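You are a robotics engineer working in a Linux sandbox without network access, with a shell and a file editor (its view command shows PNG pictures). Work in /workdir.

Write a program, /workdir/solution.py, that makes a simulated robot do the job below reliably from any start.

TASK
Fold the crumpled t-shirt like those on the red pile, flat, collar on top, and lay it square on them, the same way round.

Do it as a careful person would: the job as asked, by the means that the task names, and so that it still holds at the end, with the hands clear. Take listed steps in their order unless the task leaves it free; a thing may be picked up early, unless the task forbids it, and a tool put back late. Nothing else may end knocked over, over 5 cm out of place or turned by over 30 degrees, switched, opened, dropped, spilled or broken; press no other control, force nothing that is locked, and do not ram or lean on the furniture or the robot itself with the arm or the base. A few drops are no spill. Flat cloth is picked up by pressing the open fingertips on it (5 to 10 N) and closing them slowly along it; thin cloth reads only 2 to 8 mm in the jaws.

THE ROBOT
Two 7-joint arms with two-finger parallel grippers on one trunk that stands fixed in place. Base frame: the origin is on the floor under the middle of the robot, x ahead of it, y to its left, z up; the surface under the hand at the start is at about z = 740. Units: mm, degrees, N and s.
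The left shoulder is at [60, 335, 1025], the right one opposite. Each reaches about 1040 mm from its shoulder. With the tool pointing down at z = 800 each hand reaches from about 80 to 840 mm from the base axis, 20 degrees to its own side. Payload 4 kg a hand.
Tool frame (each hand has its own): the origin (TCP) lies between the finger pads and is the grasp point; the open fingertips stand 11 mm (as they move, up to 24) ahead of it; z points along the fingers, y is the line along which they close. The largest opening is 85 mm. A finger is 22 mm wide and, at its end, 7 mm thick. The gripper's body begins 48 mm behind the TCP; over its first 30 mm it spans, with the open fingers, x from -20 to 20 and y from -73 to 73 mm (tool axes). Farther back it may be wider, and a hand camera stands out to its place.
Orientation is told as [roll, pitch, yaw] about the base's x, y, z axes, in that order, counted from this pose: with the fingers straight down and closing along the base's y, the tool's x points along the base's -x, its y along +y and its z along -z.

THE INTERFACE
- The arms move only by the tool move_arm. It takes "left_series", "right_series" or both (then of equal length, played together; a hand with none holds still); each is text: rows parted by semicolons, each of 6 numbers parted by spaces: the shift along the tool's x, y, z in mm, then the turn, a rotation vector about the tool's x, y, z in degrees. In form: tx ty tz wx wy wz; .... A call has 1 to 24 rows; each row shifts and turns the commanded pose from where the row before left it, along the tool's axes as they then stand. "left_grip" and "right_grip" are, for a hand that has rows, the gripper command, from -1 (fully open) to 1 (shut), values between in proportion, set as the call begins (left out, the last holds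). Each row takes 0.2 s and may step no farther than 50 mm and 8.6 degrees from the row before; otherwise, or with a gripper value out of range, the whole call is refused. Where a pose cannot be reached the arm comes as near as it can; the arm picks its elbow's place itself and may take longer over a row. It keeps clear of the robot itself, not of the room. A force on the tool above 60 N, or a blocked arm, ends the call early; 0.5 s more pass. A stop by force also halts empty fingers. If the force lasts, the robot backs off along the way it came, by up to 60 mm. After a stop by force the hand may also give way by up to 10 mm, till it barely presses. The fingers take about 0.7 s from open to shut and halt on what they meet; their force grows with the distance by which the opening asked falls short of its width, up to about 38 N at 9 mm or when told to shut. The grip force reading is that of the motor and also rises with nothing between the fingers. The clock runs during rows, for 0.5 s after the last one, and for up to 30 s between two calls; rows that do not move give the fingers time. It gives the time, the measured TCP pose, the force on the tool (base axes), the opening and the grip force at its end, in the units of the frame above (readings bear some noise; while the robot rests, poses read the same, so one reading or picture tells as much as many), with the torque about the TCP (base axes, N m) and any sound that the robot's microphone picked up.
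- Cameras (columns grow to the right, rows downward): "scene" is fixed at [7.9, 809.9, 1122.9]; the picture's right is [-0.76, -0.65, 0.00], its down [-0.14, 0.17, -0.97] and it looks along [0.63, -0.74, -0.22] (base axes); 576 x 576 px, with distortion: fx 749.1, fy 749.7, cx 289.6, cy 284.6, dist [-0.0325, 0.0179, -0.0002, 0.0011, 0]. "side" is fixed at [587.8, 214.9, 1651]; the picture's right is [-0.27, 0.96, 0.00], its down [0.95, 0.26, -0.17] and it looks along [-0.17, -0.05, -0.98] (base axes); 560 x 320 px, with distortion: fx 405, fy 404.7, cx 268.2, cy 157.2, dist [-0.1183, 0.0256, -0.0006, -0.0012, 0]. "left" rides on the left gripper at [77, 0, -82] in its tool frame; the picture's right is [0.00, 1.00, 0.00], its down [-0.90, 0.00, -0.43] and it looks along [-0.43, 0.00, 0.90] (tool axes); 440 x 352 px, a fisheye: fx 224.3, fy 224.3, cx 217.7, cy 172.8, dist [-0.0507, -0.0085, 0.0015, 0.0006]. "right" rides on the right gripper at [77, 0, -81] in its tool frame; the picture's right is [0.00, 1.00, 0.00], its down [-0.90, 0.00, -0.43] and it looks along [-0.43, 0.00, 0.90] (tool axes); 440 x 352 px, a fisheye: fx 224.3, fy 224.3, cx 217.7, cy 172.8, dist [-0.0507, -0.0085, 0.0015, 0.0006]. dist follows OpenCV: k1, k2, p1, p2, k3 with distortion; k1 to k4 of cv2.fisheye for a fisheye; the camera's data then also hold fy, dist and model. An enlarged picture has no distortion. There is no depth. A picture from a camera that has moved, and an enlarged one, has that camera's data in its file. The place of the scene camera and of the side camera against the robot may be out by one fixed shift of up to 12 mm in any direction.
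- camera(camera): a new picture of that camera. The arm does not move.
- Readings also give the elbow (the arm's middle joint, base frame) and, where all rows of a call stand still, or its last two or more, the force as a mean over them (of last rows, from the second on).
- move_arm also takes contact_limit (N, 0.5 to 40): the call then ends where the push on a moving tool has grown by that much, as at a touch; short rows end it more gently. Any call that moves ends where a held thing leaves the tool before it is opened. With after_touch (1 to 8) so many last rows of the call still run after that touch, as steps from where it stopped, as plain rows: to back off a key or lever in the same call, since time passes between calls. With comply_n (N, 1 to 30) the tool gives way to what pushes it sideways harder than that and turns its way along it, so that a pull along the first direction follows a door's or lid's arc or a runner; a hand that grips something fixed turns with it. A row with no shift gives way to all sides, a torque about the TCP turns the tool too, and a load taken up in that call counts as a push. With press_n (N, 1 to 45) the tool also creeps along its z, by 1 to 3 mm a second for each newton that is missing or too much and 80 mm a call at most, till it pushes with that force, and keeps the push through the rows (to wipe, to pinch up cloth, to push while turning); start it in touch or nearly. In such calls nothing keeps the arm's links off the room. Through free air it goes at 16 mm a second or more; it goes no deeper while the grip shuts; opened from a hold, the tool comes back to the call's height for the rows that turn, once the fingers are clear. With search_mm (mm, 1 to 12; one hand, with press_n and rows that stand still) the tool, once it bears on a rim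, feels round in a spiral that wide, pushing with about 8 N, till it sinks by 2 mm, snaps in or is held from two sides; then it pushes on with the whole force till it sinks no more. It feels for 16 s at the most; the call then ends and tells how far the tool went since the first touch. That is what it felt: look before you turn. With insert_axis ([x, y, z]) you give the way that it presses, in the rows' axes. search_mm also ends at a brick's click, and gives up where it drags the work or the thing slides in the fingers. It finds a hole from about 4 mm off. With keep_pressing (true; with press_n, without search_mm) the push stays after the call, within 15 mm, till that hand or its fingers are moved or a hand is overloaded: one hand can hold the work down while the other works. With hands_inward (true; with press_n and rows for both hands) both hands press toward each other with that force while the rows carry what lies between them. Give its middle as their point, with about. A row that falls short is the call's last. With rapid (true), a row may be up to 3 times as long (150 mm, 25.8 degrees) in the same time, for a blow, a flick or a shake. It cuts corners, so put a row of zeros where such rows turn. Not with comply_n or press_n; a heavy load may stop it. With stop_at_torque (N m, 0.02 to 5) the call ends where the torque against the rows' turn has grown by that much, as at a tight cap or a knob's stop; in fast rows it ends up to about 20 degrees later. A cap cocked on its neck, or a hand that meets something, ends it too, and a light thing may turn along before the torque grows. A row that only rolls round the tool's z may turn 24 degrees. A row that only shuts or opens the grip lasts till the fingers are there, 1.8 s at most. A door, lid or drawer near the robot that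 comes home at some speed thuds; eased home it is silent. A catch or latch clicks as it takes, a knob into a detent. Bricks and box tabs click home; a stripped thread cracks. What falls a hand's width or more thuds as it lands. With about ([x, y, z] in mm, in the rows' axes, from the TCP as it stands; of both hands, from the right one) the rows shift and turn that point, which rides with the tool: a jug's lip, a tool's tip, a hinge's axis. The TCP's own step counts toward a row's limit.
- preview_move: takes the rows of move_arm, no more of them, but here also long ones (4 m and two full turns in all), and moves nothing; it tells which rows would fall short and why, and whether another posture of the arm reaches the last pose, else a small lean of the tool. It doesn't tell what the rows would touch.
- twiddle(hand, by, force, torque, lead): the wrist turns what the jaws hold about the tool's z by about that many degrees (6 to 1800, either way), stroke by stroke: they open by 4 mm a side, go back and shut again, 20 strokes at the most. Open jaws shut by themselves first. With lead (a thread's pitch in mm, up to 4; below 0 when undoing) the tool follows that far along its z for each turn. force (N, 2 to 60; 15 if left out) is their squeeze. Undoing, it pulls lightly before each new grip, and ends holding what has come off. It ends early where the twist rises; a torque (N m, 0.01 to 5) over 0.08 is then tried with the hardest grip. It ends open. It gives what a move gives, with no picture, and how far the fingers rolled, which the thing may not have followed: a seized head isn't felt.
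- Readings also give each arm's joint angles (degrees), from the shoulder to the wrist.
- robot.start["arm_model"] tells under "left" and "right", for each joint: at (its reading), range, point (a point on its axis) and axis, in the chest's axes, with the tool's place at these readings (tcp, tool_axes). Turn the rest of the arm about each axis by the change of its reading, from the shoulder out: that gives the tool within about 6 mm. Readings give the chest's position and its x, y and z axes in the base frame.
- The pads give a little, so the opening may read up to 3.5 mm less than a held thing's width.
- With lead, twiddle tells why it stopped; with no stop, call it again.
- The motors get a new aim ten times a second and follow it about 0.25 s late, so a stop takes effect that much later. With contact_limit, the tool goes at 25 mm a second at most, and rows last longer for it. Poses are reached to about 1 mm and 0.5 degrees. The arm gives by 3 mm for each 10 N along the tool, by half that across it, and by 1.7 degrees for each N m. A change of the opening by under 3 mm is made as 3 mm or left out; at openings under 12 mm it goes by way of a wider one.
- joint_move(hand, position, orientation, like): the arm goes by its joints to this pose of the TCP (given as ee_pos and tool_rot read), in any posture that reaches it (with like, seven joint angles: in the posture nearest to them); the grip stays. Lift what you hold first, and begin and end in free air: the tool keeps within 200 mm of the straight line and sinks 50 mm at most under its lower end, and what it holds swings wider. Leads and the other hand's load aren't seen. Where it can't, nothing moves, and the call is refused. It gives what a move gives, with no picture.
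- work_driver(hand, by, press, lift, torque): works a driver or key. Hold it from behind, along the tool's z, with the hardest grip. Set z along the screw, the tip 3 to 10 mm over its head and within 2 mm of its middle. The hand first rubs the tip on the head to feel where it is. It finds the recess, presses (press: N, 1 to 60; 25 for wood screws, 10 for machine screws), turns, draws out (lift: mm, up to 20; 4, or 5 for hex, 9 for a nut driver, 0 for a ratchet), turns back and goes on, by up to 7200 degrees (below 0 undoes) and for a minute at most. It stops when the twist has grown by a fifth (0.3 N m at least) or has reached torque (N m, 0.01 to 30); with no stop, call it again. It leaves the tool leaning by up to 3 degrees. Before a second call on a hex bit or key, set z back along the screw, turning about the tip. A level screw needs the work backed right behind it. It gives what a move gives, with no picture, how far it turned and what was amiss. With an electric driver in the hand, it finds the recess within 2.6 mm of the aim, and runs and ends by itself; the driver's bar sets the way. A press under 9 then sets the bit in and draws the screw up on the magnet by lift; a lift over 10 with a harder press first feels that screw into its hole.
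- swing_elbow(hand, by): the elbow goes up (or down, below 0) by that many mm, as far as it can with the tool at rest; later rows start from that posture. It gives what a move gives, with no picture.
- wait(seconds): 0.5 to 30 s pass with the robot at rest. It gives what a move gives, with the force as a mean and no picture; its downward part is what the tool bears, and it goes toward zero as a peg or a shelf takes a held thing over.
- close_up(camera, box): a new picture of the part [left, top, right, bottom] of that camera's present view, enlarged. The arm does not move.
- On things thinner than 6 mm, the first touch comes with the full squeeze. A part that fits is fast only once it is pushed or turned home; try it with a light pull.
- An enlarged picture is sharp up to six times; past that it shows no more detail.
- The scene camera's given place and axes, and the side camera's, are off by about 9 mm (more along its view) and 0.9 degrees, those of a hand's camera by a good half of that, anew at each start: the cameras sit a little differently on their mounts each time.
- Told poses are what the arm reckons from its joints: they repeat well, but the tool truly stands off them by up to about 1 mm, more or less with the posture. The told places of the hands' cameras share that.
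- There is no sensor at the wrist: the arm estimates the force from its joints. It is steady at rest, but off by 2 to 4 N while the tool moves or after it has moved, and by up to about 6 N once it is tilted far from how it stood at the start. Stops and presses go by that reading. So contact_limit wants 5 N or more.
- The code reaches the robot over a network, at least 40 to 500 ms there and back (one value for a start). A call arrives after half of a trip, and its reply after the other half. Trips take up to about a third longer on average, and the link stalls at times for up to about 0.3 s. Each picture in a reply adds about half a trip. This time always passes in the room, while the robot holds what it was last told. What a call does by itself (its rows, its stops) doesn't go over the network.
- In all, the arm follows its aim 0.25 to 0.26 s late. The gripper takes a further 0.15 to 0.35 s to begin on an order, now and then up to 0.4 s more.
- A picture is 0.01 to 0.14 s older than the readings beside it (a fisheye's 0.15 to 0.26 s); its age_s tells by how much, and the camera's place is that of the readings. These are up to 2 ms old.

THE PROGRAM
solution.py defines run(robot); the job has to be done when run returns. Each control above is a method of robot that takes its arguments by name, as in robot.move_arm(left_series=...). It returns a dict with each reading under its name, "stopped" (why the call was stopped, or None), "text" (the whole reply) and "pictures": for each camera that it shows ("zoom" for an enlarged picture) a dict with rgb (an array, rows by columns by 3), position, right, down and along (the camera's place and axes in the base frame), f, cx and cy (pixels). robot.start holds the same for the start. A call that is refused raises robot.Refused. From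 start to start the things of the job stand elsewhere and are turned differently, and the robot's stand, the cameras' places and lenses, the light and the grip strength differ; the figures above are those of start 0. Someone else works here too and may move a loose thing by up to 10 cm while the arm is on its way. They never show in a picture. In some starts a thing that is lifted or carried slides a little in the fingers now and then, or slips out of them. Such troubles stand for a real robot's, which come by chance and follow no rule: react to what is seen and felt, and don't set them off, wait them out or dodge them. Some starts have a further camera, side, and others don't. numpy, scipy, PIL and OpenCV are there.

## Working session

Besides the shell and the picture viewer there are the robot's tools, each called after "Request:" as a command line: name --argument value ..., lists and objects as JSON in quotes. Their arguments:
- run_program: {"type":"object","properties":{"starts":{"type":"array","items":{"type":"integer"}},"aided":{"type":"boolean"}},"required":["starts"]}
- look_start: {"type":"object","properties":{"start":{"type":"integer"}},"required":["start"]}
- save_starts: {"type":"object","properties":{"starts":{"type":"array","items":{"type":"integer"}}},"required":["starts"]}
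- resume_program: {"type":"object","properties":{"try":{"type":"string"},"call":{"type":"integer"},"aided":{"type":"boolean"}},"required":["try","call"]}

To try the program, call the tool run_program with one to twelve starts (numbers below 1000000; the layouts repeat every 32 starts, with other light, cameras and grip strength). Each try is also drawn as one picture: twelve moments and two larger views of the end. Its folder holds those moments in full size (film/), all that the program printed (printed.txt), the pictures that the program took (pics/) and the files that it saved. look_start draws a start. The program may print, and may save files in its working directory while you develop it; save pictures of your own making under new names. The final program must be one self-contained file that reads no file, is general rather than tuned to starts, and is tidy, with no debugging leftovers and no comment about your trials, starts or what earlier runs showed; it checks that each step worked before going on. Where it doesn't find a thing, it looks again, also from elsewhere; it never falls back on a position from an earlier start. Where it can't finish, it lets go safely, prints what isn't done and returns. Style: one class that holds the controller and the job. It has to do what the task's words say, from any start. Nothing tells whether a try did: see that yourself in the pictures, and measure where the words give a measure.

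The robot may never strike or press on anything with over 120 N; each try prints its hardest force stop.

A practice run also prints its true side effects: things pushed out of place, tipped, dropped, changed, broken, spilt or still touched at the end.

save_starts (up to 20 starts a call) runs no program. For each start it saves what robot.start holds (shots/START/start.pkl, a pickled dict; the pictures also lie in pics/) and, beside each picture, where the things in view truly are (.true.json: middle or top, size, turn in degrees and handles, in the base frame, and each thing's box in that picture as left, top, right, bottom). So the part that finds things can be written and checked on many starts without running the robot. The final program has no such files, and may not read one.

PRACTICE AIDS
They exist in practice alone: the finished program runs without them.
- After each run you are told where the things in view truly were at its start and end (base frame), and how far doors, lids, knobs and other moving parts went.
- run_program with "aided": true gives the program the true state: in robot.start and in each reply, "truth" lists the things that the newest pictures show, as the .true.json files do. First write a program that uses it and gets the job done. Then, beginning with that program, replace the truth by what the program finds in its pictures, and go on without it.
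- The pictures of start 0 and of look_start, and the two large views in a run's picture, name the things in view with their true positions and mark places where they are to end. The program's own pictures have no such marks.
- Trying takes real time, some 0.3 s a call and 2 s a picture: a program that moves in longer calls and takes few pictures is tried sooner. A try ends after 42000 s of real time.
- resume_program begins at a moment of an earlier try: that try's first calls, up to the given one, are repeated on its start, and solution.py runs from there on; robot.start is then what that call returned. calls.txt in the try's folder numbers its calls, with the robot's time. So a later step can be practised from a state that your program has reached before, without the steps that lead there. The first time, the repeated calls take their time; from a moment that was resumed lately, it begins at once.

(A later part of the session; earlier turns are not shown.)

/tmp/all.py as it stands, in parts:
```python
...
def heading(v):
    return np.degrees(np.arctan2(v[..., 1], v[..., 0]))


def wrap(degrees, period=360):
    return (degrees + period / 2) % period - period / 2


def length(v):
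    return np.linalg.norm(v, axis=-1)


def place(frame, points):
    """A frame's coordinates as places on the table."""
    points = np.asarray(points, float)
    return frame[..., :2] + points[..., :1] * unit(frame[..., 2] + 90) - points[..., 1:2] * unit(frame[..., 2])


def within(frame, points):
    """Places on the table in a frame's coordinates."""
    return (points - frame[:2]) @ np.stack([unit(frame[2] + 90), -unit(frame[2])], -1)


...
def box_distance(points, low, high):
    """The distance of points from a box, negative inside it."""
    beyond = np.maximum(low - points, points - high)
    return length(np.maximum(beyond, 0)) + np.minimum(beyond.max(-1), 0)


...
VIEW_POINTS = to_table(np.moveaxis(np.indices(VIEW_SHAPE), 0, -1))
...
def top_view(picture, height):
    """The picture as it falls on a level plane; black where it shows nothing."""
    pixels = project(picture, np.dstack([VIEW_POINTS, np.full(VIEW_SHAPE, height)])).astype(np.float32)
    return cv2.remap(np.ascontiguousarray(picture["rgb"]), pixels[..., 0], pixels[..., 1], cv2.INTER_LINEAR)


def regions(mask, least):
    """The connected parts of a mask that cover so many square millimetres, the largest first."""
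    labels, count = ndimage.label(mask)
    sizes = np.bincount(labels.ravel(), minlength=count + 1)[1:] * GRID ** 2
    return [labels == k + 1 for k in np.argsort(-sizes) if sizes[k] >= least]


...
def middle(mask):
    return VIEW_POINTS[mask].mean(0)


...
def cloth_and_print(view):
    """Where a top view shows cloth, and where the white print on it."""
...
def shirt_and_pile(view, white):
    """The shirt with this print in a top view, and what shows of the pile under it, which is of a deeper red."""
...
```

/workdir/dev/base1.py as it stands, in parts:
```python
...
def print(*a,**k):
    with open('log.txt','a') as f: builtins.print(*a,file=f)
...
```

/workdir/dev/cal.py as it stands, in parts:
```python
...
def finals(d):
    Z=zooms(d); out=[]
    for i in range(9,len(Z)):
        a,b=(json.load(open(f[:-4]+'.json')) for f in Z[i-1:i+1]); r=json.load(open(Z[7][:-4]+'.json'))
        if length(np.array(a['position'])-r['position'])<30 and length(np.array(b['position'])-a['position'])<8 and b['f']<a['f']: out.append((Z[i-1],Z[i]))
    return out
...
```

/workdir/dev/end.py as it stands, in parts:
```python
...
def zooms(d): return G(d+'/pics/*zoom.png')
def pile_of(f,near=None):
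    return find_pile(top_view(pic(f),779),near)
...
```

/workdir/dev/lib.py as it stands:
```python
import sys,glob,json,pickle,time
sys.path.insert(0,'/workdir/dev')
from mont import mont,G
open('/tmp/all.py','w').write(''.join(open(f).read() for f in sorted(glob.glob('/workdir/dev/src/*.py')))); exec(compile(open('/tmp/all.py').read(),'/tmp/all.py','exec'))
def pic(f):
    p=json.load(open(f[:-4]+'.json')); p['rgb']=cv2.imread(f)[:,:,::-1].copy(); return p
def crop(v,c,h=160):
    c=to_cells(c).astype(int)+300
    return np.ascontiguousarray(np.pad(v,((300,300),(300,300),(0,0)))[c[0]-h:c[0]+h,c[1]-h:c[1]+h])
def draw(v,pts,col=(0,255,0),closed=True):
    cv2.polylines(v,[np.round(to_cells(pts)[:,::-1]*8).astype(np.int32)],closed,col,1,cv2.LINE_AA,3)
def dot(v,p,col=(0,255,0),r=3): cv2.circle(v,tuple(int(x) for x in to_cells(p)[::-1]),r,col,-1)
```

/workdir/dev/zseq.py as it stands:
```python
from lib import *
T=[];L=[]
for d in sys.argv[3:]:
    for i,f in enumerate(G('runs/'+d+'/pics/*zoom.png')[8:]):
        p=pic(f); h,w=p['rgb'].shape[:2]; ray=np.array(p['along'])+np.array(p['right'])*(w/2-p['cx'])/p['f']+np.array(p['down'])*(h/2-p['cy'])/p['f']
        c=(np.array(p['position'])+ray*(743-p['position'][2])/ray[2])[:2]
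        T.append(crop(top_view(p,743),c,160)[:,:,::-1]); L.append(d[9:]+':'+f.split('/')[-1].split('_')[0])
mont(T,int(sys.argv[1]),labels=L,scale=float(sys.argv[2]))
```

View /workdir/dev/v.png

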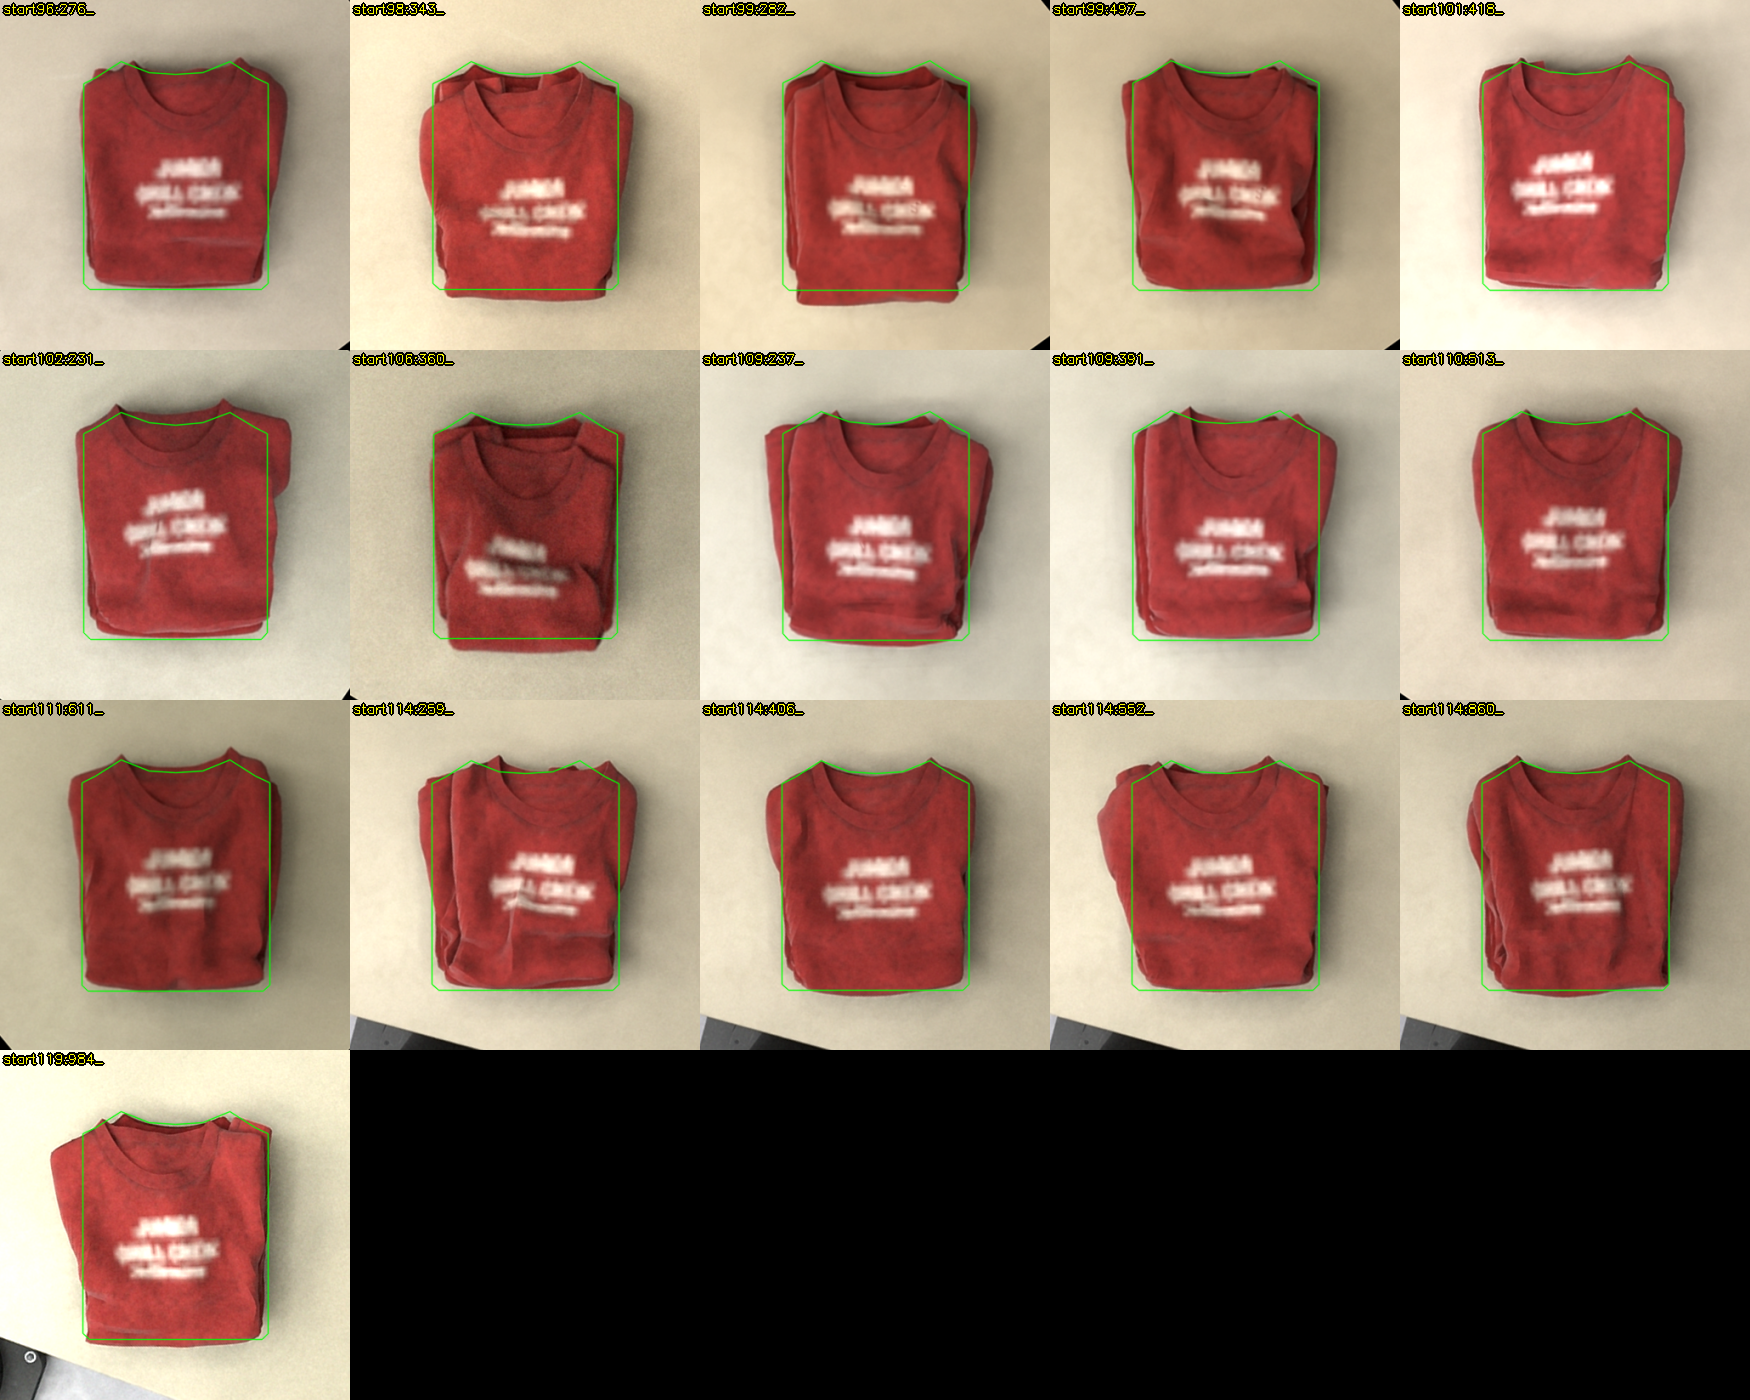

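```bash
cd /workdir; cat > dev/wp.py <<'EOF'
from cal import *
R=[]
for d in G(sys.argv[1]):
    Z=zooms(d); f0=pile_of(Z[7]); mid=lambda f:place(f[0],(0,f[1][1]/2))
    for a,b in finals(d):
        v=top_view(pic(Z[Z.index(a)-1]),747); c,w=cloth_and_print(v); c&=length(VIEW_POINTS-mid(f0))>0
        parts=[m for m in regions(c,30000) if length(middle(m)-mid(f0))>120]
        if not parts: continue
        m=parts[0]; P=VIEW_POINTS[m]; u=np.linalg.svd(P-P.mean(0),full_matrices=False)[2][0]; u*=np.sign(u@(middle(w&m)-P.mean(0)))
        o=within(np.r_[P.mean(0),heading(u)],P); o[:,1]-=o[:,1].min()
        sw=[np.ptp(o[(o[:,1]>y)&(o[:,1]<y+20),0]) for y in(30,110,200,300,385)]
        fr,size=pile_of(a,mid(f0))[:2]; view=top_view(pic(b),797)
        white=cloth_and_print(view)[1]&(box_distance(within(fr,VIEW_POINTS),np.array([-95,0]),np.array([95,225]))<0)
        q=within(fr,VIEW_POINTS[shirt_and_pile(view,white)[0]]); fw=[np.ptp(q[(q[:,1]>y)&(q[:,1]<y+20),0]) for y in(30,110,180)]
        R.append(sw+[o[:,1].max()]+fw+[np.ptp(q[:,1]),wrap(heading(u)-fr[2])]); print(d[9:],b.split('/')[-1][:4],np.round(R[-1]).astype(int))
R=np.array(R); print(R.mean(0),R.std(0)); np.set_printoptions(precision=2); print(np.corrcoef(R.T)[6])
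EOF
python3 dev/wp.py 'runs/03[12]_*'
```

```text
start96 276_ [160 158 160 160 155 435 192 179 163 214  18]
start96 441_ [164 158 155 154 162 432 192 182 163 214  17]
start97 258_ [149 147 144 149 152 425 183 161 166 224   9]
start98 343_ [166 161 155 157 157 443 193 189 164 214 -18]
start98 709_ [162 153 150 154 157 440 180 171 164 217  -8]
start99 282_ [146 162 148 152 151 440 178 173 164 217  17]
start99 497_ [147 149 154 158 162 436 184 172 149 215  19]
start99 859_ [161 160 165 169 167 443 184 178 165 219  16]
start100 278_ [158 158 160 166 166 426 191 180 170 228  33]
start101 418_ [165 168 163 162 154 432 191 182 166 216  22]
start101 563_ [159 156 161 167 169 429 189 180 168 217  26]
start102 231_ [161 163 155 164 168 424 200 178 168 222  55]
start102 625_ [166 164 164 173 168 430 199 183 163 220  43]
start103 210_ [176 174 170 171 170 430 194 187 175 230   1]
start104 210_ [158 159 159 159 160 435 191 176 166 219 -39]
start105 530_ [161 162 161 164 171 437 194 182 166 223 -44]
start106 360_ [149 149 146 158 162 450 179 169 161 216  -4]
start106 780_ [158 162 156 165 174 447 171 173 163 215  -4]
start107 328_ [152 164 142 148 152 438 175 175 165 214 -21]
start108 252_ [150 152 148 154 156 447 180 174 150 214   0]
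start109 237_ [158 158 162 177 192 440 208 194 166 217   3]
start109 391_ [160 154 161 162 168 446 188 174 164 213  -8]
start109 556_ [166 162 162 174 178 444 198 184 164 215  -1]
start110 513_ [160 150 152 158 160 445 194 170 162 214  -2]
start110 999_ [154 149 152 159 163 445 178 166 162 220 -23]
start111 611_ [148 156 159 171 170 433 198 186 168 225 -20]
start112 340_ [175 169 169 170 173 437 194 187 168 220 -14]
start113 211_ [156 154 152 154 160 435 196 178 166 215 -29]
start114 259_ [151 150 150 160 160 432 204 182 165 216  14]
start114 406_ [157 154 151 163 171 429 195 174 165 221 -98]
start114 552_ [161 156 159 162 169 426 211 190 165 218  71]
start114 860_ [155 157 161 165 165 427 201 179 170 225   5]
start114 1079 [163 164 164 161 159 431 200 180 167 221  69]
start115 385_ [163 161 162 165 166 440 186 176 167 219 -14]
start116 394_ [165 160 160 162 170 430 183 173 168 220  36]
start117 343_ [151 147 150 151 153 440 183 167 161 221  12]
start118 254_ [156 154 157 165 166 428 192 178 165 222  35]
start119 984_ [160 159 161 164 168 433 205 187 165 215 -29]
start119 1103 [157 155 152 166 174 438 184 175 164 219  12]
[158.6 157.6 156.8 161.9 164.6 435.9 190.7 178.1 164.6 218.6   4. ] [ 6.8  6.1  6.6  6.7  8.2  6.9  9.1  7.   4.3  4.1 31.1]
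[ 0.33  0.18  0.49  0.5   0.41 -0.5   1.    0.74  0.35  0.18  0.16]
```

```bash
cd /workdir; grep -il "def pat\|def flatten\|def press\|def stroke\|def square" dev/*.py dev/src*/*.py runs/*/solution.py | head -20; grep -h "def pat\|def flatten\|def press\|def stroke\|def square" -A14 dev/*.py dev/src*/*.py runs/*/solution.py | awk '!s[$0]++' | head -80; ls runs | head -70 | tr '\n' ' '; for s in 031_start106 032_start115; do echo; grep -n close_up runs/$s/calls.txt | sed -n 9,24p | tr '\n' ';'; done; python3 dev/zseq.py 11 0.52 032_start115
```

```text
dev/base1.py
runs/004_start1/solution.py
runs/004_start11/solution.py
runs/004_start13/solution.py
runs/004_start19/solution.py
runs/004_start30/solution.py
runs/004_start31/solution.py
runs/004_start4/solution.py
runs/004_start8/solution.py
runs/005_start1/solution.py
runs/005_start11/solution.py
runs/005_start12/solution.py
runs/005_start13/solution.py
runs/005_start16/solution.py
runs/005_start19/solution.py
runs/005_start22/solution.py
runs/005_start23/solution.py
runs/005_start30/solution.py
runs/005_start31/solution.py
runs/005_start4/solution.py
    def path(s,left=None,right=None,step=48,tag='',hold=0,**kw):
        """waypoints (pos, R or None) per hand"""
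        way={h:v for h,v in(('left',left),('right',right)) if v is not None}
        cur={h:s.pose(h) for h in way}; rows={h:[] for h in way}
        ang=25 if kw.get('rapid') else 8.4
        for k in range(max(map(len,way.values()))):
            tg={h:(cur[h] if k>=len(v) else (np.array(v[k][0],float),cur[h][1] if v[k][1] is None else v[k][1])) for h,v in way.items()}
            n=1
            for h in tg:
                n=max(n,int(np.ceil(np.linalg.norm(tg[h][0]-cur[h][0])/step)),int(np.ceil(np.degrees(Rot.from_matrix(cur[h][1].T@tg[h][1]).magnitude())/ang)))
                w=Rot.from_matrix(cur[h][1].T@tg[h][1]).as_rotvec()/n; d=(tg[h][0]-cur[h][0])/n; R=cur[h][1]
                for i in range(n):
                    rows[h].append(' '.join('%.3f'%v for v in np.r_[R.T@d,np.degrees(w)])); R=R@Rot.from_rotvec(w).as_matrix()
            cur=tg
--
003_start4 004_start1 004_start11 004_start13 004_start19 004_start30 004_start31 004_start4 004_start8 005_start1 005_start11 005_start12 005_start13 005_start16 005_start19 005_start22 005_start23 005_start30 005_start31 005_start4 005_start8 006_start1 006_start11 006_start12 006_start13 006_start17 006_start19 006_start23 006_start30 006_start31 006_start4 006_start5 006_start8 007_start8 008_start8 009_start8 010_start8 011_start8 012_start8 013_start8 014_start0 014_start1 014_start10 014_start11 014_start2 014_start3 014_start4 014_start5 014_start6 014_start7 014_start8 014_start9 015_start12 015_start14 015_start15 015_start16 015_start18 015_start20 015_start21 015_start24 015_start25 015_start26 015_start27 015_start29 016_start0 016_start1 016_start10 016_start11 016_start2 016_start3 
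32:32 42.0 s close_up;46:46 70.8 s close_up;61:61 112.3 s close_up;78:78 152.8 s close_up;95:95 200.3 s close_up;114:114 280.8 s close_up;134:134 337.8 s close_up;149:149 373.6 s close_up;152:152 376.3 s close_up;172:172 429.4 s close_up;187:187 463.2 s close_up;204:204 500.7 s close_up;221:221 545.1 s close_up;238:238 589.6 s close_up;257:257 668.4 s close_up;277:277 728.5 s close_up;
32:32 55.1 s close_up;48:48 103.8 s close_up;65:65 153.5 s close_up;83:83 232.3 s close_up;101:101 304.2 s close_up;121:121 367.5 s close_up;136:136 410.3 s close_up;139:139 414.4 s close_up;159:159 473.2 s close_up;174:174 511.2 s close_up;191:191 560.4 s close_up;194:194 564.0 s close_up;211:211 613.9 s close_up;228:228 660.8 s close_up;246:246 732.4 s close_up;264:264 805.0 s close_up;
```

View /workdir/dev/v.png

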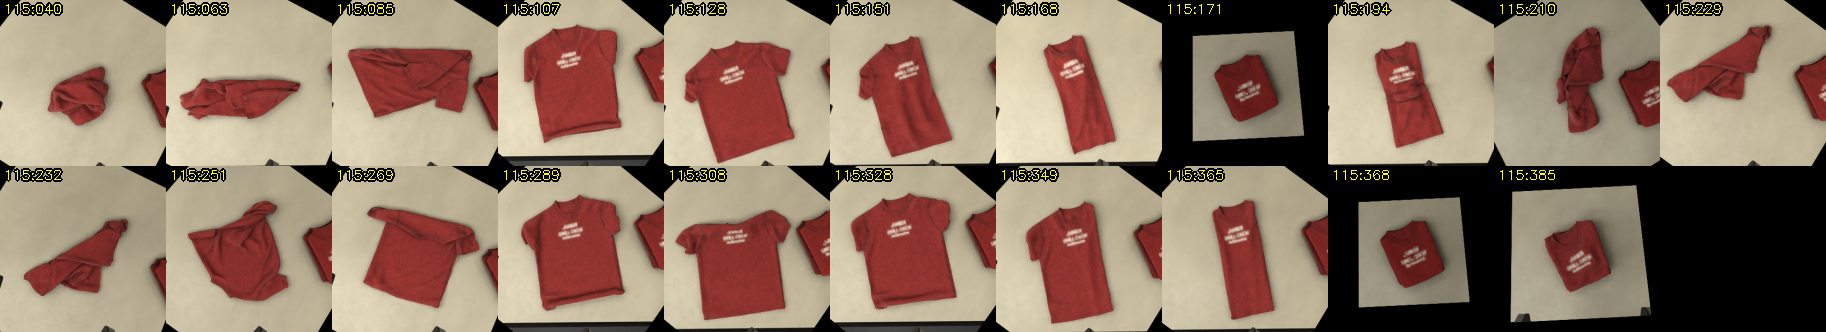

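```bash
cd /workdir && cmp solution.py dev/solution032.py && echo same && wc -l solution.py dev/src/* && ls runs | tail -15
```

```text
same
  1389 solution.py
   247 dev/src/a_head.py
   267 dev/src/b_see.py
   417 dev/src/c_ctl.py
   206 dev/src/d_job.py
   242 dev/src/e_job.py
    10 dev/src/f_run.py
    93 dev/src/y_dev.py
  2871 total
031_start97
031_start98
031_start99
032_start108
032_start109
032_start110
032_start111
032_start112
032_start113
032_start114
032_start115
032_start116
032_start117
032_start118
032_start119
```

```bash
cd /workdir && cat dev/src/a_head.py dev/src/f_run.py
```

```text
"""Folds a crumpled t-shirt like those on the pile and lays it square on them.

The shirt is hung up and laid out again until it lies flat with its print up. Both sides are
then tucked under, and the strip that is left is lifted across its middle and laid on the pile
with its lower half under. If it doesn't lie neatly there, it is taken back and folded anew.

A hand pose is six numbers: the place of the fingertips, then yaw (the side that the hand's
camera is on), pitch (about the closing line) and roll, in degrees. A frame is a place on the
table and a heading; its coordinates run to the left of that heading and back against it.
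"""
import itertools
from contextlib import suppress

import cv2
import numpy as np
from scipy import ndimage, optimize
from scipy.spatial.transform import Rotation

HANDS = ("left", "right")
OTHER = {"left": "right", "right": "left"}
SIDE = {"left": 1, "right": -1}
TABLE = 740.0
CLOTH_TOP = TABLE + 3
MOST_PINCHES = 74
LAST_CHANCE = 50  # after so many pinches, a fold is kept however it turns out
FLAT_LAYS = ("hem", "shoulders")


# Plane geometry

def unit(degrees):
    a = np.radians(degrees)
    return np.stack([np.cos(a), np.sin(a)], -1)


def heading(v):
    return np.degrees(np.arctan2(v[..., 1], v[..., 0]))


def wrap(degrees, period=360):
    return (degrees + period / 2) % period - period / 2


def length(v):
    return np.linalg.norm(v, axis=-1)


def place(frame, points):
    """A frame's coordinates as places on the table."""
    points = np.asarray(points, float)
    return frame[..., :2] + points[..., :1] * unit(frame[..., 2] + 90) - points[..., 1:2] * unit(frame[..., 2])


def within(frame, points):
    """Places on the table in a frame's coordinates."""
    return (points - frame[:2]) @ np.stack([unit(frame[2] + 90), -unit(frame[2])], -1)


def alike(frames, frame):
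    return (length(frames[:, :2] - frame[:2]) < 100) & (np.abs(wrap(frames[:, 2] - frame[2])) < 21)


def box_distance(points, low, high):
    """The distance of points from a box, negative inside it."""
    beyond = np.maximum(low - points, points - high)
    return length(np.maximum(beyond, 0)) + np.minimum(beyond.max(-1), 0)


def mirrored(half):
    half = np.array(half, float)
    return np.vstack([half, np.c_[-half[::-1, 0], half[::-1, 1:]]])


def resample(polygon, spacing):
    ring = np.vstack([polygon, polygon[:1]])
    run = np.r_[0, np.cumsum(length(np.diff(ring, axis=0)))]
    at = np.linspace(0, run[-1], int(run[-1] / spacing), endpoint=False)
    return np.stack([np.interp(at, run, ring[:, k]) for k in (0, 1)], -1)


# The arms

SHOULDER = {"left": np.array([60.0, 335.0, 1025.0]), "right": np.array([60.0, -335.0, 1025.0])}
UPPER_ARM, FOREARM, HAND_LENGTH, FINGERTIP = 420.0, 315.0, 309.5, 24.0
# Balls that cover a hand, the fingers last: place in the tool's axes, and radius.
HAND_BALLS = np.array([(0, 0, -245, 46), (0, 0, -185, 46), (0, 0, -130, 44), (0, 35, -70, 32),
                       (0, -35, -70, 32), (77, 0, -90, 28), (58, 22, -175, 26),
                       (58, -22, -175, 26), (0, 0, -10, 22)], float)
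RADII = np.r_[55, 62, 68, 62, 56, 52, 50, HAND_BALLS[:, 3]]
MOST_STRAIN = 4
# The degrees by which yaw, pitch and roll may readily differ at each pose of a lay, and from
# one pose to the next. A hand that turns in the plane of the cloth it holds twists a fold open.
NEAT_GIVE = np.array([(20, 40, 10), (12, 40, 0), (25, 40, 30), (25, 50, 40), (25, 50, 40), (20, 40, 30),
                      (15, 30, 15), (30, 40, 40)], float)
LOOSE_GIVE = np.array([(30, 40, 10), (25, 40, 0), (50, 40, 30)] + [(90, 50, 50)] * 3 + [(90, 35, 30), (90, 40, 40)], float)
LOOSE_DRIFT, FOLD_DRIFT = (30, 18, 30), (2, 2, 30)


def tip_offset(axes):
    """From the TCP to the point under the fingertips that is level with their lowest edge."""
    offset = FINGERTIP * axes[..., 2]
    offset[..., 2] -= 11 * np.abs(axes[..., 2, 0]) + 4 * np.abs(axes[..., 2, 1])
    return offset


def tool_frame(pose):
    """The TCP and the tool's axes (as columns) of one hand pose or of many."""
    pose = np.asarray(pose, float)
    angles = pose[..., [3, 5, 4]].reshape(-1, 3) * [1, 1, -1]
    axes = Rotation.from_euler("ZXY", angles, degrees=True).as_matrix() * [1, -1, -1]
    axes = axes.reshape(pose.shape[:-1] + (3, 3))
    return pose[..., :3] - tip_offset(axes), axes


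def arm_model(hand, pose, clearance):
    """Ball centres along an arm, and by how far it is past its own limits and the room's."""
    tcp, axes = tool_frame(pose)
    shoulder = SHOULDER[hand]
    wrist = tcp - HAND_LENGTH * axes[..., 2]
    reach = length(wrist - shoulder)
    out = (wrist - shoulder) / reach[..., None]
    span = np.clip(reach, 200, UPPER_ARM + FOREARM - 2)[..., None]
    along = (UPPER_ARM ** 2 - FOREARM ** 2 + span ** 2) / (2 * span)
    up = np.array([0, 0, 1.0]) - out * out[..., 2:]
    elbow = shoulder + along * out + np.sqrt(UPPER_ARM ** 2 - along ** 2) * up / length(up)[..., None]
    links = [shoulder + t * (elbow - shoulder) for t in (0.35, 0.7, 1)]
    links += [elbow + t * (wrist - elbow) for t in (0.25, 0.5, 0.75, 1)]
    palm = tcp[..., None, :] + HAND_BALLS[:, :3] @ np.swapaxes(axes, -1, -2)
    forearm = (wrist - elbow) / length(wrist - elbow)[..., None]
    bend = np.degrees(np.arccos(np.clip((forearm * axes[..., 2]).sum(-1), -1, 1)))
    twist = np.abs(wrap(pose[..., 3] - heading(pose[..., :2] - shoulder[:2])))
    lean = np.degrees(np.arccos(np.clip(-axes[..., 2, 2], -1, 1)))
    balls = np.concatenate([np.stack(links, -2), palm], -2)
    crowded = (RADII + 10 - clearance(balls))[..., :-1].max(-1)
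    excess = np.stack([(reach - 720) / 2, (300 - reach) / 4, (bend - 106) / 1.5,
                       (twist - 140) / 4, (lean - 65) / 5, crowded / 1.2], -1)
    return balls, np.maximum(excess, 0)


def gaps(left, right):
    """The distance of each ball of the left arm from the right arm."""
    square = ((left ** 2).sum(-1)[..., :, None] + (right ** 2).sum(-1)[..., None, :]
              - 2 * left @ np.swapaxes(right, -1, -2))
    return (np.sqrt(np.maximum(square, 1)) - RADII[:, None] - RADII).min(-1)


def strain(poses, clearance):
    """By how far both arms are past their limits or too near each other, at each pose."""
    (left, a), (right, b) = (arm_model(hand, poses[hand], clearance) for hand in HANDS)
    return np.concatenate([a, b, np.maximum(25 - gaps(left, right), 0) / 4], -1)


def ease(wanted, give, drift, clearance, rounds=12):
    """Turns the hands as little as needed for both arms to follow their tracks.

    wanted and give hold, for each hand, poses and the degrees by which each angle may
    readily differ; drift is how much of that may come about between two poses. Returns the
    poses, the cost of the changes and the strain that is left.
    """
    base = np.stack([wanted[hand] for hand in HANDS])
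    base[..., 3] = np.unwrap(base[..., 3], period=360)
    scale = np.stack([give[hand] for hand in HANDS])
    free = np.flatnonzero(scale > 0)

    def poses_at(x):
        change = np.zeros((len(x), scale.size))
        change[:, free] = x
        change = change.reshape((-1,) + scale.shape) * scale
        return base + np.concatenate([0 * change, change], -1), change

    def strain_along(poses):
        between = [poses[:, :, :-1] + t * np.diff(poses, axis=2) for t in (1 / 3, 2 / 3)]
        return strain(dict(zip(HANDS, np.swapaxes(np.concatenate([poses] + between, 2), 0, 1))), clearance)

    def residuals(x):
        poses, change = poses_at(x)
        parts = x, np.diff(change, axis=2) / drift, strain_along(poses)
        return np.hstack([part.reshape(len(x), -1) for part in parts])

    x = np.zeros(len(free))
    for _ in range(rounds):
        r = residuals(x + np.vstack([0 * x, 1e-3 * np.eye(len(x))]))
        jacobian = (r[1:] - r[0]).T / 1e-3
        step = -np.linalg.solve(jacobian.T @ jacobian, jacobian.T @ r[0])
        tries = x + np.array([0, 0.05, 0.15, 0.35, 0.65, 1])[:, None] * step
        costs = (residuals(tries) ** 2).sum(1)
        x = tries[costs.argmin()]
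        if costs.min() > 0.995 * costs[0]:
            break
    poses = poses_at(x[None])[0]
    return dict(zip(HANDS, poses[0])), float(costs.min()), float(strain_along(poses).max())


def workable(options, most_cost=np.inf, most_strain=MOST_STRAIN):
    """The plans among these results of ease that are within the arms' means."""
    return [plan for plan, cost, left in options if cost < most_cost and left <= most_strain]


def turned_round(track):
    """The same track with the hand's camera on the other side."""
    return np.asarray(track, float) * [1, 1, 1, 1, -1, -1] + [0, 0, 0, 180, 0, 0]


def effort_table(heights, yaws):
    """How hard places are to reach, by their distance from the shoulder, height and the hand's yaw."""
    far, high, yaw, lean = np.meshgrid(np.arange(0, 1400, 20), heights, yaws, np.arange(-47, 70, 5), indexing="ij")
    poses = np.stack([60 + far, 335 + 0 * far, TABLE + high, yaw, lean, 0 * far], -1).astype(float)
    excess = arm_model("left", poses, lambda points: points[..., 2] - TABLE)[1]
    return np.minimum((lean / 30) ** 2 + (excess ** 2).sum(-1) / 4, 300).min(-1).squeeze()


CARRY_EFFORT, PINCH_EFFORT = effort_table(np.arange(0, 640, 20), [0]), effort_table([0], np.arange(0, 91, 10))


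def effort(tips, yaws=None):
    """A quick estimate of how hard it is to have the given hands at these places and heights.

    With yaws, they are to pinch there, and so can lean in one direction only.
    """
    total = 0
    for hand, tip in tips.items():
        arm = tip[..., :2] - SHOULDER[hand][:2]
        table, index = CARRY_EFFORT, tip[..., 2] / 20
        if yaws is not None:
            table, index = PINCH_EFFORT, np.abs(wrap(yaws[hand] - heading(arm), 180)) / 10
        total += ndimage.map_coordinates(table, [length(arm) / 20, index], order=1, mode="nearest")
        if OTHER[hand] in tips:
            other = tips[OTHER[hand]][..., :2] - SHOULDER[hand][:2]
            beside = SIDE[hand] * (other[..., 0] * arm[..., 1] - other[..., 1] * arm[..., 0]) / length(arm)
            before = np.clip((length(arm) - length(other)) / 150, 0, 1)
            total += (before * np.maximum(150 + 0.1 * tip[..., 2] - beside, 0) / 35) ** 2
    return total


def shared_effort(frames, points, yaw=None):
    """The effort of two points of each frame, for both ways to share them out; yaw is the frame's own."""
    tips = np.swapaxes(raised(frames, points), 0, 1)
    yaws = None if yaw is None else dict.fromkeys(HANDS, frames[:, 2] + yaw)
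    return np.array([effort(dict(zip(order, tips)), yaws) for order in (HANDS, HANDS[::-1])])


def raised(frames, points):
    """Points given as two frame coordinates and a height, in each of many frames."""
    points = np.asarray(points, float)
    flat = place(frames[:, None], points)
    return np.dstack([flat, np.broadcast_to(points[:, 2], flat.shape[:2])])


def run(robot):
    folder = ShirtFolder(robot)
    try:
        amiss = folder.work()
    except (Trouble, OutOfTries) as trouble:
        amiss = str(trouble)
    with suppress(Trouble):
        folder.let_go()
    print(f"Not done: the shirt doesn't lie neatly on the pile ({amiss})." if amiss else "The shirt lies folded on the pile.")
```

```bash
cd /workdir && cat dev/src/b_see.py
```

```text
# The shirt, in a frame at its collar

HALF_OUTLINE = np.array([(0, 12), (25, 10), (51, 0), (75, 15), (130, 41), (185, 69), (243, 104),
                         (196, 180), (160, 178), (157, 435)], float)
OUTLINE = mirrored(HALF_OUTLINE)
HALF_BODY, SHIRT_LENGTH = HALF_OUTLINE[-1]
SHOULDER_SEAM, SLEEVE_TIP, PRINT_MIDDLE = np.array([165.0, 59.0]), HALF_OUTLINE[6], np.array([0.0, 124.0])


def tucked(points, left, right, hem=SHIRT_LENGTH):
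    """Outline points as they lie once all that is beyond these lines is folded away."""
    x = np.clip(points[:, 0], -right, left)
    top = np.interp(np.abs(x), *HALF_OUTLINE[:7].T)
    return np.stack([x, np.clip(points[:, 1], top, hem)], -1)


def packet_outline(width, depth):
    """The outline of a folded shirt."""
    shoulder = (width / 2, np.interp(width / 2, *HALF_OUTLINE[:7].T))
    return mirrored([*HALF_OUTLINE[:4], shoulder, (width / 2, depth - 6), (width / 2 - 6, depth)])


# Pictures. Top views have GRID millimetres a pixel, x up and y to the left, from this corner.

GRID, CORNER, VIEW_SHAPE = 2.0, np.array([1100.0, 1100.0]), (500, 1050)


def to_table(cells):
    return CORNER - GRID * np.asarray(cells, float)


def to_cells(points):
    return (CORNER - np.asarray(points, float)) / GRID


VIEW_POINTS = to_table(np.moveaxis(np.indices(VIEW_SHAPE), 0, -1))


def project(picture, points):
    """Pixels of points in the base frame; those out of sight get negative ones."""
    d = points - np.asarray(picture["position"])
    x, y, z = (d @ np.asarray(picture[axis]) for axis in ("right", "down", "along"))
    if picture.get("model") == "fisheye":
        radius = np.hypot(x, y) + 1e-9
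        angle = np.arctan2(radius, z)
        scale = angle * np.polyval([*picture["dist"][::-1], 1], angle ** 2) / radius
        hidden = angle > 1.3
    else:
        scale, hidden = 1 / np.maximum(z, 1e-6), z <= 0
    pixels = np.stack([x * scale * picture["f"] + picture["cx"],
                       y * scale * picture.get("fy", picture["f"]) + picture["cy"]], -1)
    pixels[hidden] = -1e4
    return pixels


def top_view(picture, height):
    """The picture as it falls on a level plane; black where it shows nothing."""
    pixels = project(picture, np.dstack([VIEW_POINTS, np.full(VIEW_SHAPE, height)])).astype(np.float32)
    return cv2.remap(np.ascontiguousarray(picture["rgb"]), pixels[..., 0], pixels[..., 1], cv2.INTER_LINEAR)


def regions(mask, least):
    """The connected parts of a mask that cover so many square millimetres, the largest first."""
    labels, count = ndimage.label(mask)
    sizes = np.bincount(labels.ravel(), minlength=count + 1)[1:] * GRID ** 2
    return [labels == k + 1 for k in np.argsort(-sizes) if sizes[k] >= least]


def area(mask):
    return mask.sum() * GRID ** 2


def middle(mask):
    return VIEW_POINTS[mask].mean(0)


def filled(polygon):
    mask = np.zeros(VIEW_SHAPE, np.uint8)
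    cv2.fillPoly(mask, [np.round(to_cells(polygon)[:, ::-1] * 16).astype(np.int32)], 1, shift=4)
    return mask > 0


def grown(mask, by):
    return cv2.distanceTransform((~mask).astype(np.uint8), cv2.DIST_L2, 5) <= by / GRID


def contour(mask):
    """The outer edge of a mask's largest part, anticlockwise, in steps of 4 mm."""
    found = cv2.findContours(mask.astype(np.uint8), cv2.RETR_EXTERNAL, cv2.CHAIN_APPROX_NONE)[0]
    points = to_table(max(found, key=cv2.contourArea)[:, 0, ::-1])
    points = ndimage.gaussian_filter1d(points, 1, axis=0, mode="wrap")
    return resample(points if cv2.contourArea(points.astype(np.float32), True) > 0 else points[::-1], 4)


def edge_distance(mask):
    """A function that gives the distance of table points from the mask's edge, negative inside."""
    inside = mask.astype(np.uint8)
    field = cv2.distanceTransform(1 - inside, cv2.DIST_L2, 5) - cv2.distanceTransform(inside, cv2.DIST_L2, 5)
    field = GRID * (field - np.sign(field) / 2)
    return lambda points: ndimage.map_coordinates(field, np.moveaxis(to_cells(points), -1, 0), order=1, mode="nearest")


def red_mask(image):
    r, g, b = np.moveaxis(cv2.GaussianBlur(image.astype(np.float32), (0, 0), 0.8), -1, 0)
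    return (r > 1.55 * g + 5) & (r > 1.4 * b + 5)


def cloth_and_print(view):
    """Where a top view shows cloth, and where the white print on it."""
    red = red_mask(view)
    holes = ndimage.binary_fill_holes(red) & ~red
    for gap in regions(holes, 5000):
        holes &= ~gap
    bright = view[..., 1] > (1.7 * np.median(view[..., 1][red]) if red.any() else 0)
    return red | holes, holes & bright


def shirt_and_pile(view, white):
    """The shirt with this print in a top view, and what shows of the pile under it, which is of a deeper red."""
    stack = max(regions(cloth_and_print(view)[0], 0), key=lambda part: area(part & grown(white, 20)))
    r, g, b = np.moveaxis(cv2.GaussianBlur(view.astype(np.float32), (0, 0), 0.8), -1, 0)
    pallor = (g + b) / (r + 1)
    bare = ndimage.binary_opening(stack & (pallor < 0.86 * np.median(pallor[stack])))
    shirt = ndimage.binary_fill_holes(regions(stack & ~grown(bare, 6), 0)[0])
    return shirt, bare & ~shirt


def unevenness(view, mask):
    """How much the shade of the cloth varies over a few centimetres, as it does at creases."""
    shade, weight = np.log(view[..., 0] + 5.0), mask.astype(float)
    fine, coarse = (ndimage.gaussian_filter(shade * weight, blur)[mask] / ndimage.gaussian_filter(weight, blur)[mask]
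                    for blur in (2, 10))
    return np.std(fine - coarse)


def find_edge(views, inside, axis, sign, span):
    """The coordinate at which the table ends, going from a point on it along one base axis.

    span is the range of the other coordinate over which the edge is looked for.
    """
    first, last = np.sort((CORNER[1 - axis] - np.array(span)) / GRID).astype(int)
    steps = []
    for view in views:
        shade = np.log(cv2.GaussianBlur(view.astype(np.float32), (0, 0), 1.5) + 8)
        step = np.abs(np.roll(shade, 4, axis) - np.roll(shade, -4, axis)).max(-1)
        steps.append(np.where(grown(red_mask(view), 40) | grown(view.max(-1) == 0, 16), 0, step))
    profile = np.percentile(np.moveaxis(np.max(steps, 0), axis, 0)[:, max(first, 0):last], 30, axis=1)
    cells = np.arange(int(to_cells(inside)[axis]), 4 if sign > 0 else len(profile) - 5, -sign)
    found = np.flatnonzero(profile[cells] > 0.06)
    cells = cells[found[0]:found[0] + 9] if len(found) else cells[-1:]
    return CORNER[axis] - GRID * cells[profile[cells].argmax()]


def mount_errors(sightings):
    """How each hand's camera truly sits, from views of one point.

    A sighting is a hand, its tool's axes, its camera's told place and a point on the line of
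    sight. Returns a shift and a turn for each hand, the point, and the largest misfit.
    """
    spread = np.array([3, 3, 3, 0.3, 0.3, 0.3])

    def misfit(p):
        errors = []
        for hand, axes, position, seen in sightings:
            mount = p[3:].reshape(2, 6)[HANDS.index(hand)] * spread
            ray = Rotation.from_rotvec(axes @ mount[3:], degrees=True).apply(seen - position)
            errors += list(np.cross(p[:3] - position - axes @ mount[:3], ray / length(ray)))
        return np.r_[errors, p[3:]]

    fit = optimize.least_squares(misfit, np.r_[sightings[0][3], np.zeros(12)])
    return dict(zip(HANDS, fit.x[3:].reshape(2, 6) * spread)), fit.x[:3], np.abs(fit.fun[:-12]).max()


def robust_fit(misfit, start, leeway):
    """Fits a frame and further lengths, these within a leeway, heeding outliers less and less."""
    room = np.r_[[np.inf] * 3, [leeway] * (len(start) - 3)]
    bounds = start - room, start + room
    for scale in (12, 3):
        start = optimize.least_squares(misfit, start, bounds=bounds, loss="cauchy", f_scale=scale,
                                       x_scale=[1, 1, 0.3] + [1] * (len(start) - 3)).x
    return start


def fit_packet(mask, centre, headings):
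    """Frame, width and depth of the folded shirt round that place, and the fit's mean error."""
    distance, size = edge_distance(mask), np.array([180.0, 220.0])
    points = resample(packet_outline(*size), 6)

    def misfit(p):
        return np.r_[distance(place(p[:3], points * p[3:] / size)), 0.3 * (p[3:] - size)]

    fits = [robust_fit(misfit, np.r_[centre + size[1] / 2 * unit(a), a, size], 80) for a in headings]
    return min(((p[:3], p[3:], np.minimum(np.abs(misfit(p)), 8).mean()) for p in fits), key=lambda fit: fit[2])


def find_pile(view, near=None):
    """The best fit of a folded shirt round any print in the view (or near a place), or None."""
    cloth, white = cloth_and_print(view)
    fits = []
    for part in regions(grown(white, 12), 3000):
        centre = middle(part & white)
        if near is None or length(centre - near) < 170:
            up = fit_packet(cloth, centre, range(0, 180, 30))[0][2]
            ways = [fit_packet(cloth, centre, [wrap(up + turn)]) for turn in (0, 90, 180, 270)]
            fits.append(min(ways, key=lambda fit: fit[2] + length(place(fit[0], PRINT_MIDDLE) - centre) / 25))
    return min((fit for fit in fits if fit[2] < 4), key=lambda fit: fit[2], default=None)


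def fit_outline(mask, frame, lines, visible):
    """Fits the shirt's outline to the mask; lines holds the fold line of each tucked side.

    Returns the frame, the shirt's length, the lines, and the errors along the visible part of the body.
    """
    distance, points = edge_distance(mask), resample(OUTLINE, 8)
    start = np.r_[frame, SHIRT_LENGTH - 10, list(lines.values())]

    def outline(p):
        limit = {1: 999, -1: 999, **dict(zip(lines, p[4:]))}
        return tucked(points + (points[:, 1:] > 400) * [0, 20], limit[1], limit[-1], p[3])

    def misfit(p):
        return np.r_[distance(place(p[:3], outline(p))) * weight, 0.1 * (p - start)[3:]]

    weight = visible(place(frame, outline(start))) * np.where(np.abs(outline(start)[:, 0]) > HALF_BODY + 8, 0.4, 1)
    p = robust_fit(misfit, start, 45)
    return p[:3], p[3], dict(zip(lines, p[4:])), np.abs(misfit(p))[:len(points)][weight == 1]


def corners(edge):
    """The indices of a contour's outward corners, and by how many degrees it turns at each point."""
    turn = wrap(heading(np.roll(edge, -9, 0) - edge) - heading(edge - np.roll(edge, 9, 0)))
    return np.flatnonzero((turn > 45) & (turn == ndimage.maximum_filter1d(turn, 15, mode="wrap"))), turn


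def find_hem(mask, frame=None):
    """The hem's corners, the shirt's left one first, if it lies stretched out (about as in that frame); else None."""
    edge, distance = contour(mask), edge_distance(mask)
    best, found = 1.0, None
    for i, j in itertools.permutations(corners(edge)[0], 2):
        width, up = length(edge[j] - edge[i]), heading(edge[j] - edge[i]) + 90
        if 250 < width < 340 and (j - i) % len(edge) * 4 < 1.25 * width and (frame is None or abs(wrap(up - frame[2])) < 45):
            bow = distance(np.linspace(edge[i], edge[j], 24)[2:-2])
            sides = [edge[(i - 32) % len(edge)] - edge[(i - 8) % len(edge)],
                     edge[(j + 32) % len(edge)] - edge[(j + 8) % len(edge)]]
            slant = np.abs(wrap(heading(np.array(sides)) - up)).max()
            score = max(bow.max() / 18, -bow.min() / 22, slant / 22, abs(width - 2 * HALF_BODY) / 64)
            if score < best:
                best, found = score, edge[[i, j]]
    return found


def find_pinch(mask, tip, yaw=None):
    """For each hand, place and yaw of the pinch nearest to a tip that has both fingertips on the cloth.

    A given yaw is preferred as long as the arm can follow it.
    """
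    offsets = np.stack(np.meshgrid(*[np.arange(-90, 91, 3)] * 2, (yaw or 0) + np.arange(0, 180, 15)), -1).reshape(-1, 3)
    frames = offsets + np.r_[tip, 0]
    fingers = place(frames[:, None], mirrored([(19, -8), (19, 8)]))
    cost = length(offsets[:, :2]) + 2 * np.maximum(edge_distance(mask)(fingers) + 4, 0).sum(-1)
    if yaw is not None:
        cost += 14 * np.abs(unit(frames[:, 2] - yaw)[:, 1])
    places = np.c_[frames[:, :2], np.zeros(len(frames))]
    return {hand: frames[(cost + np.minimum(3 * effort({hand: places}, {hand: frames[:, 2]}), 35)).argmin()]
            for hand in HANDS}
```

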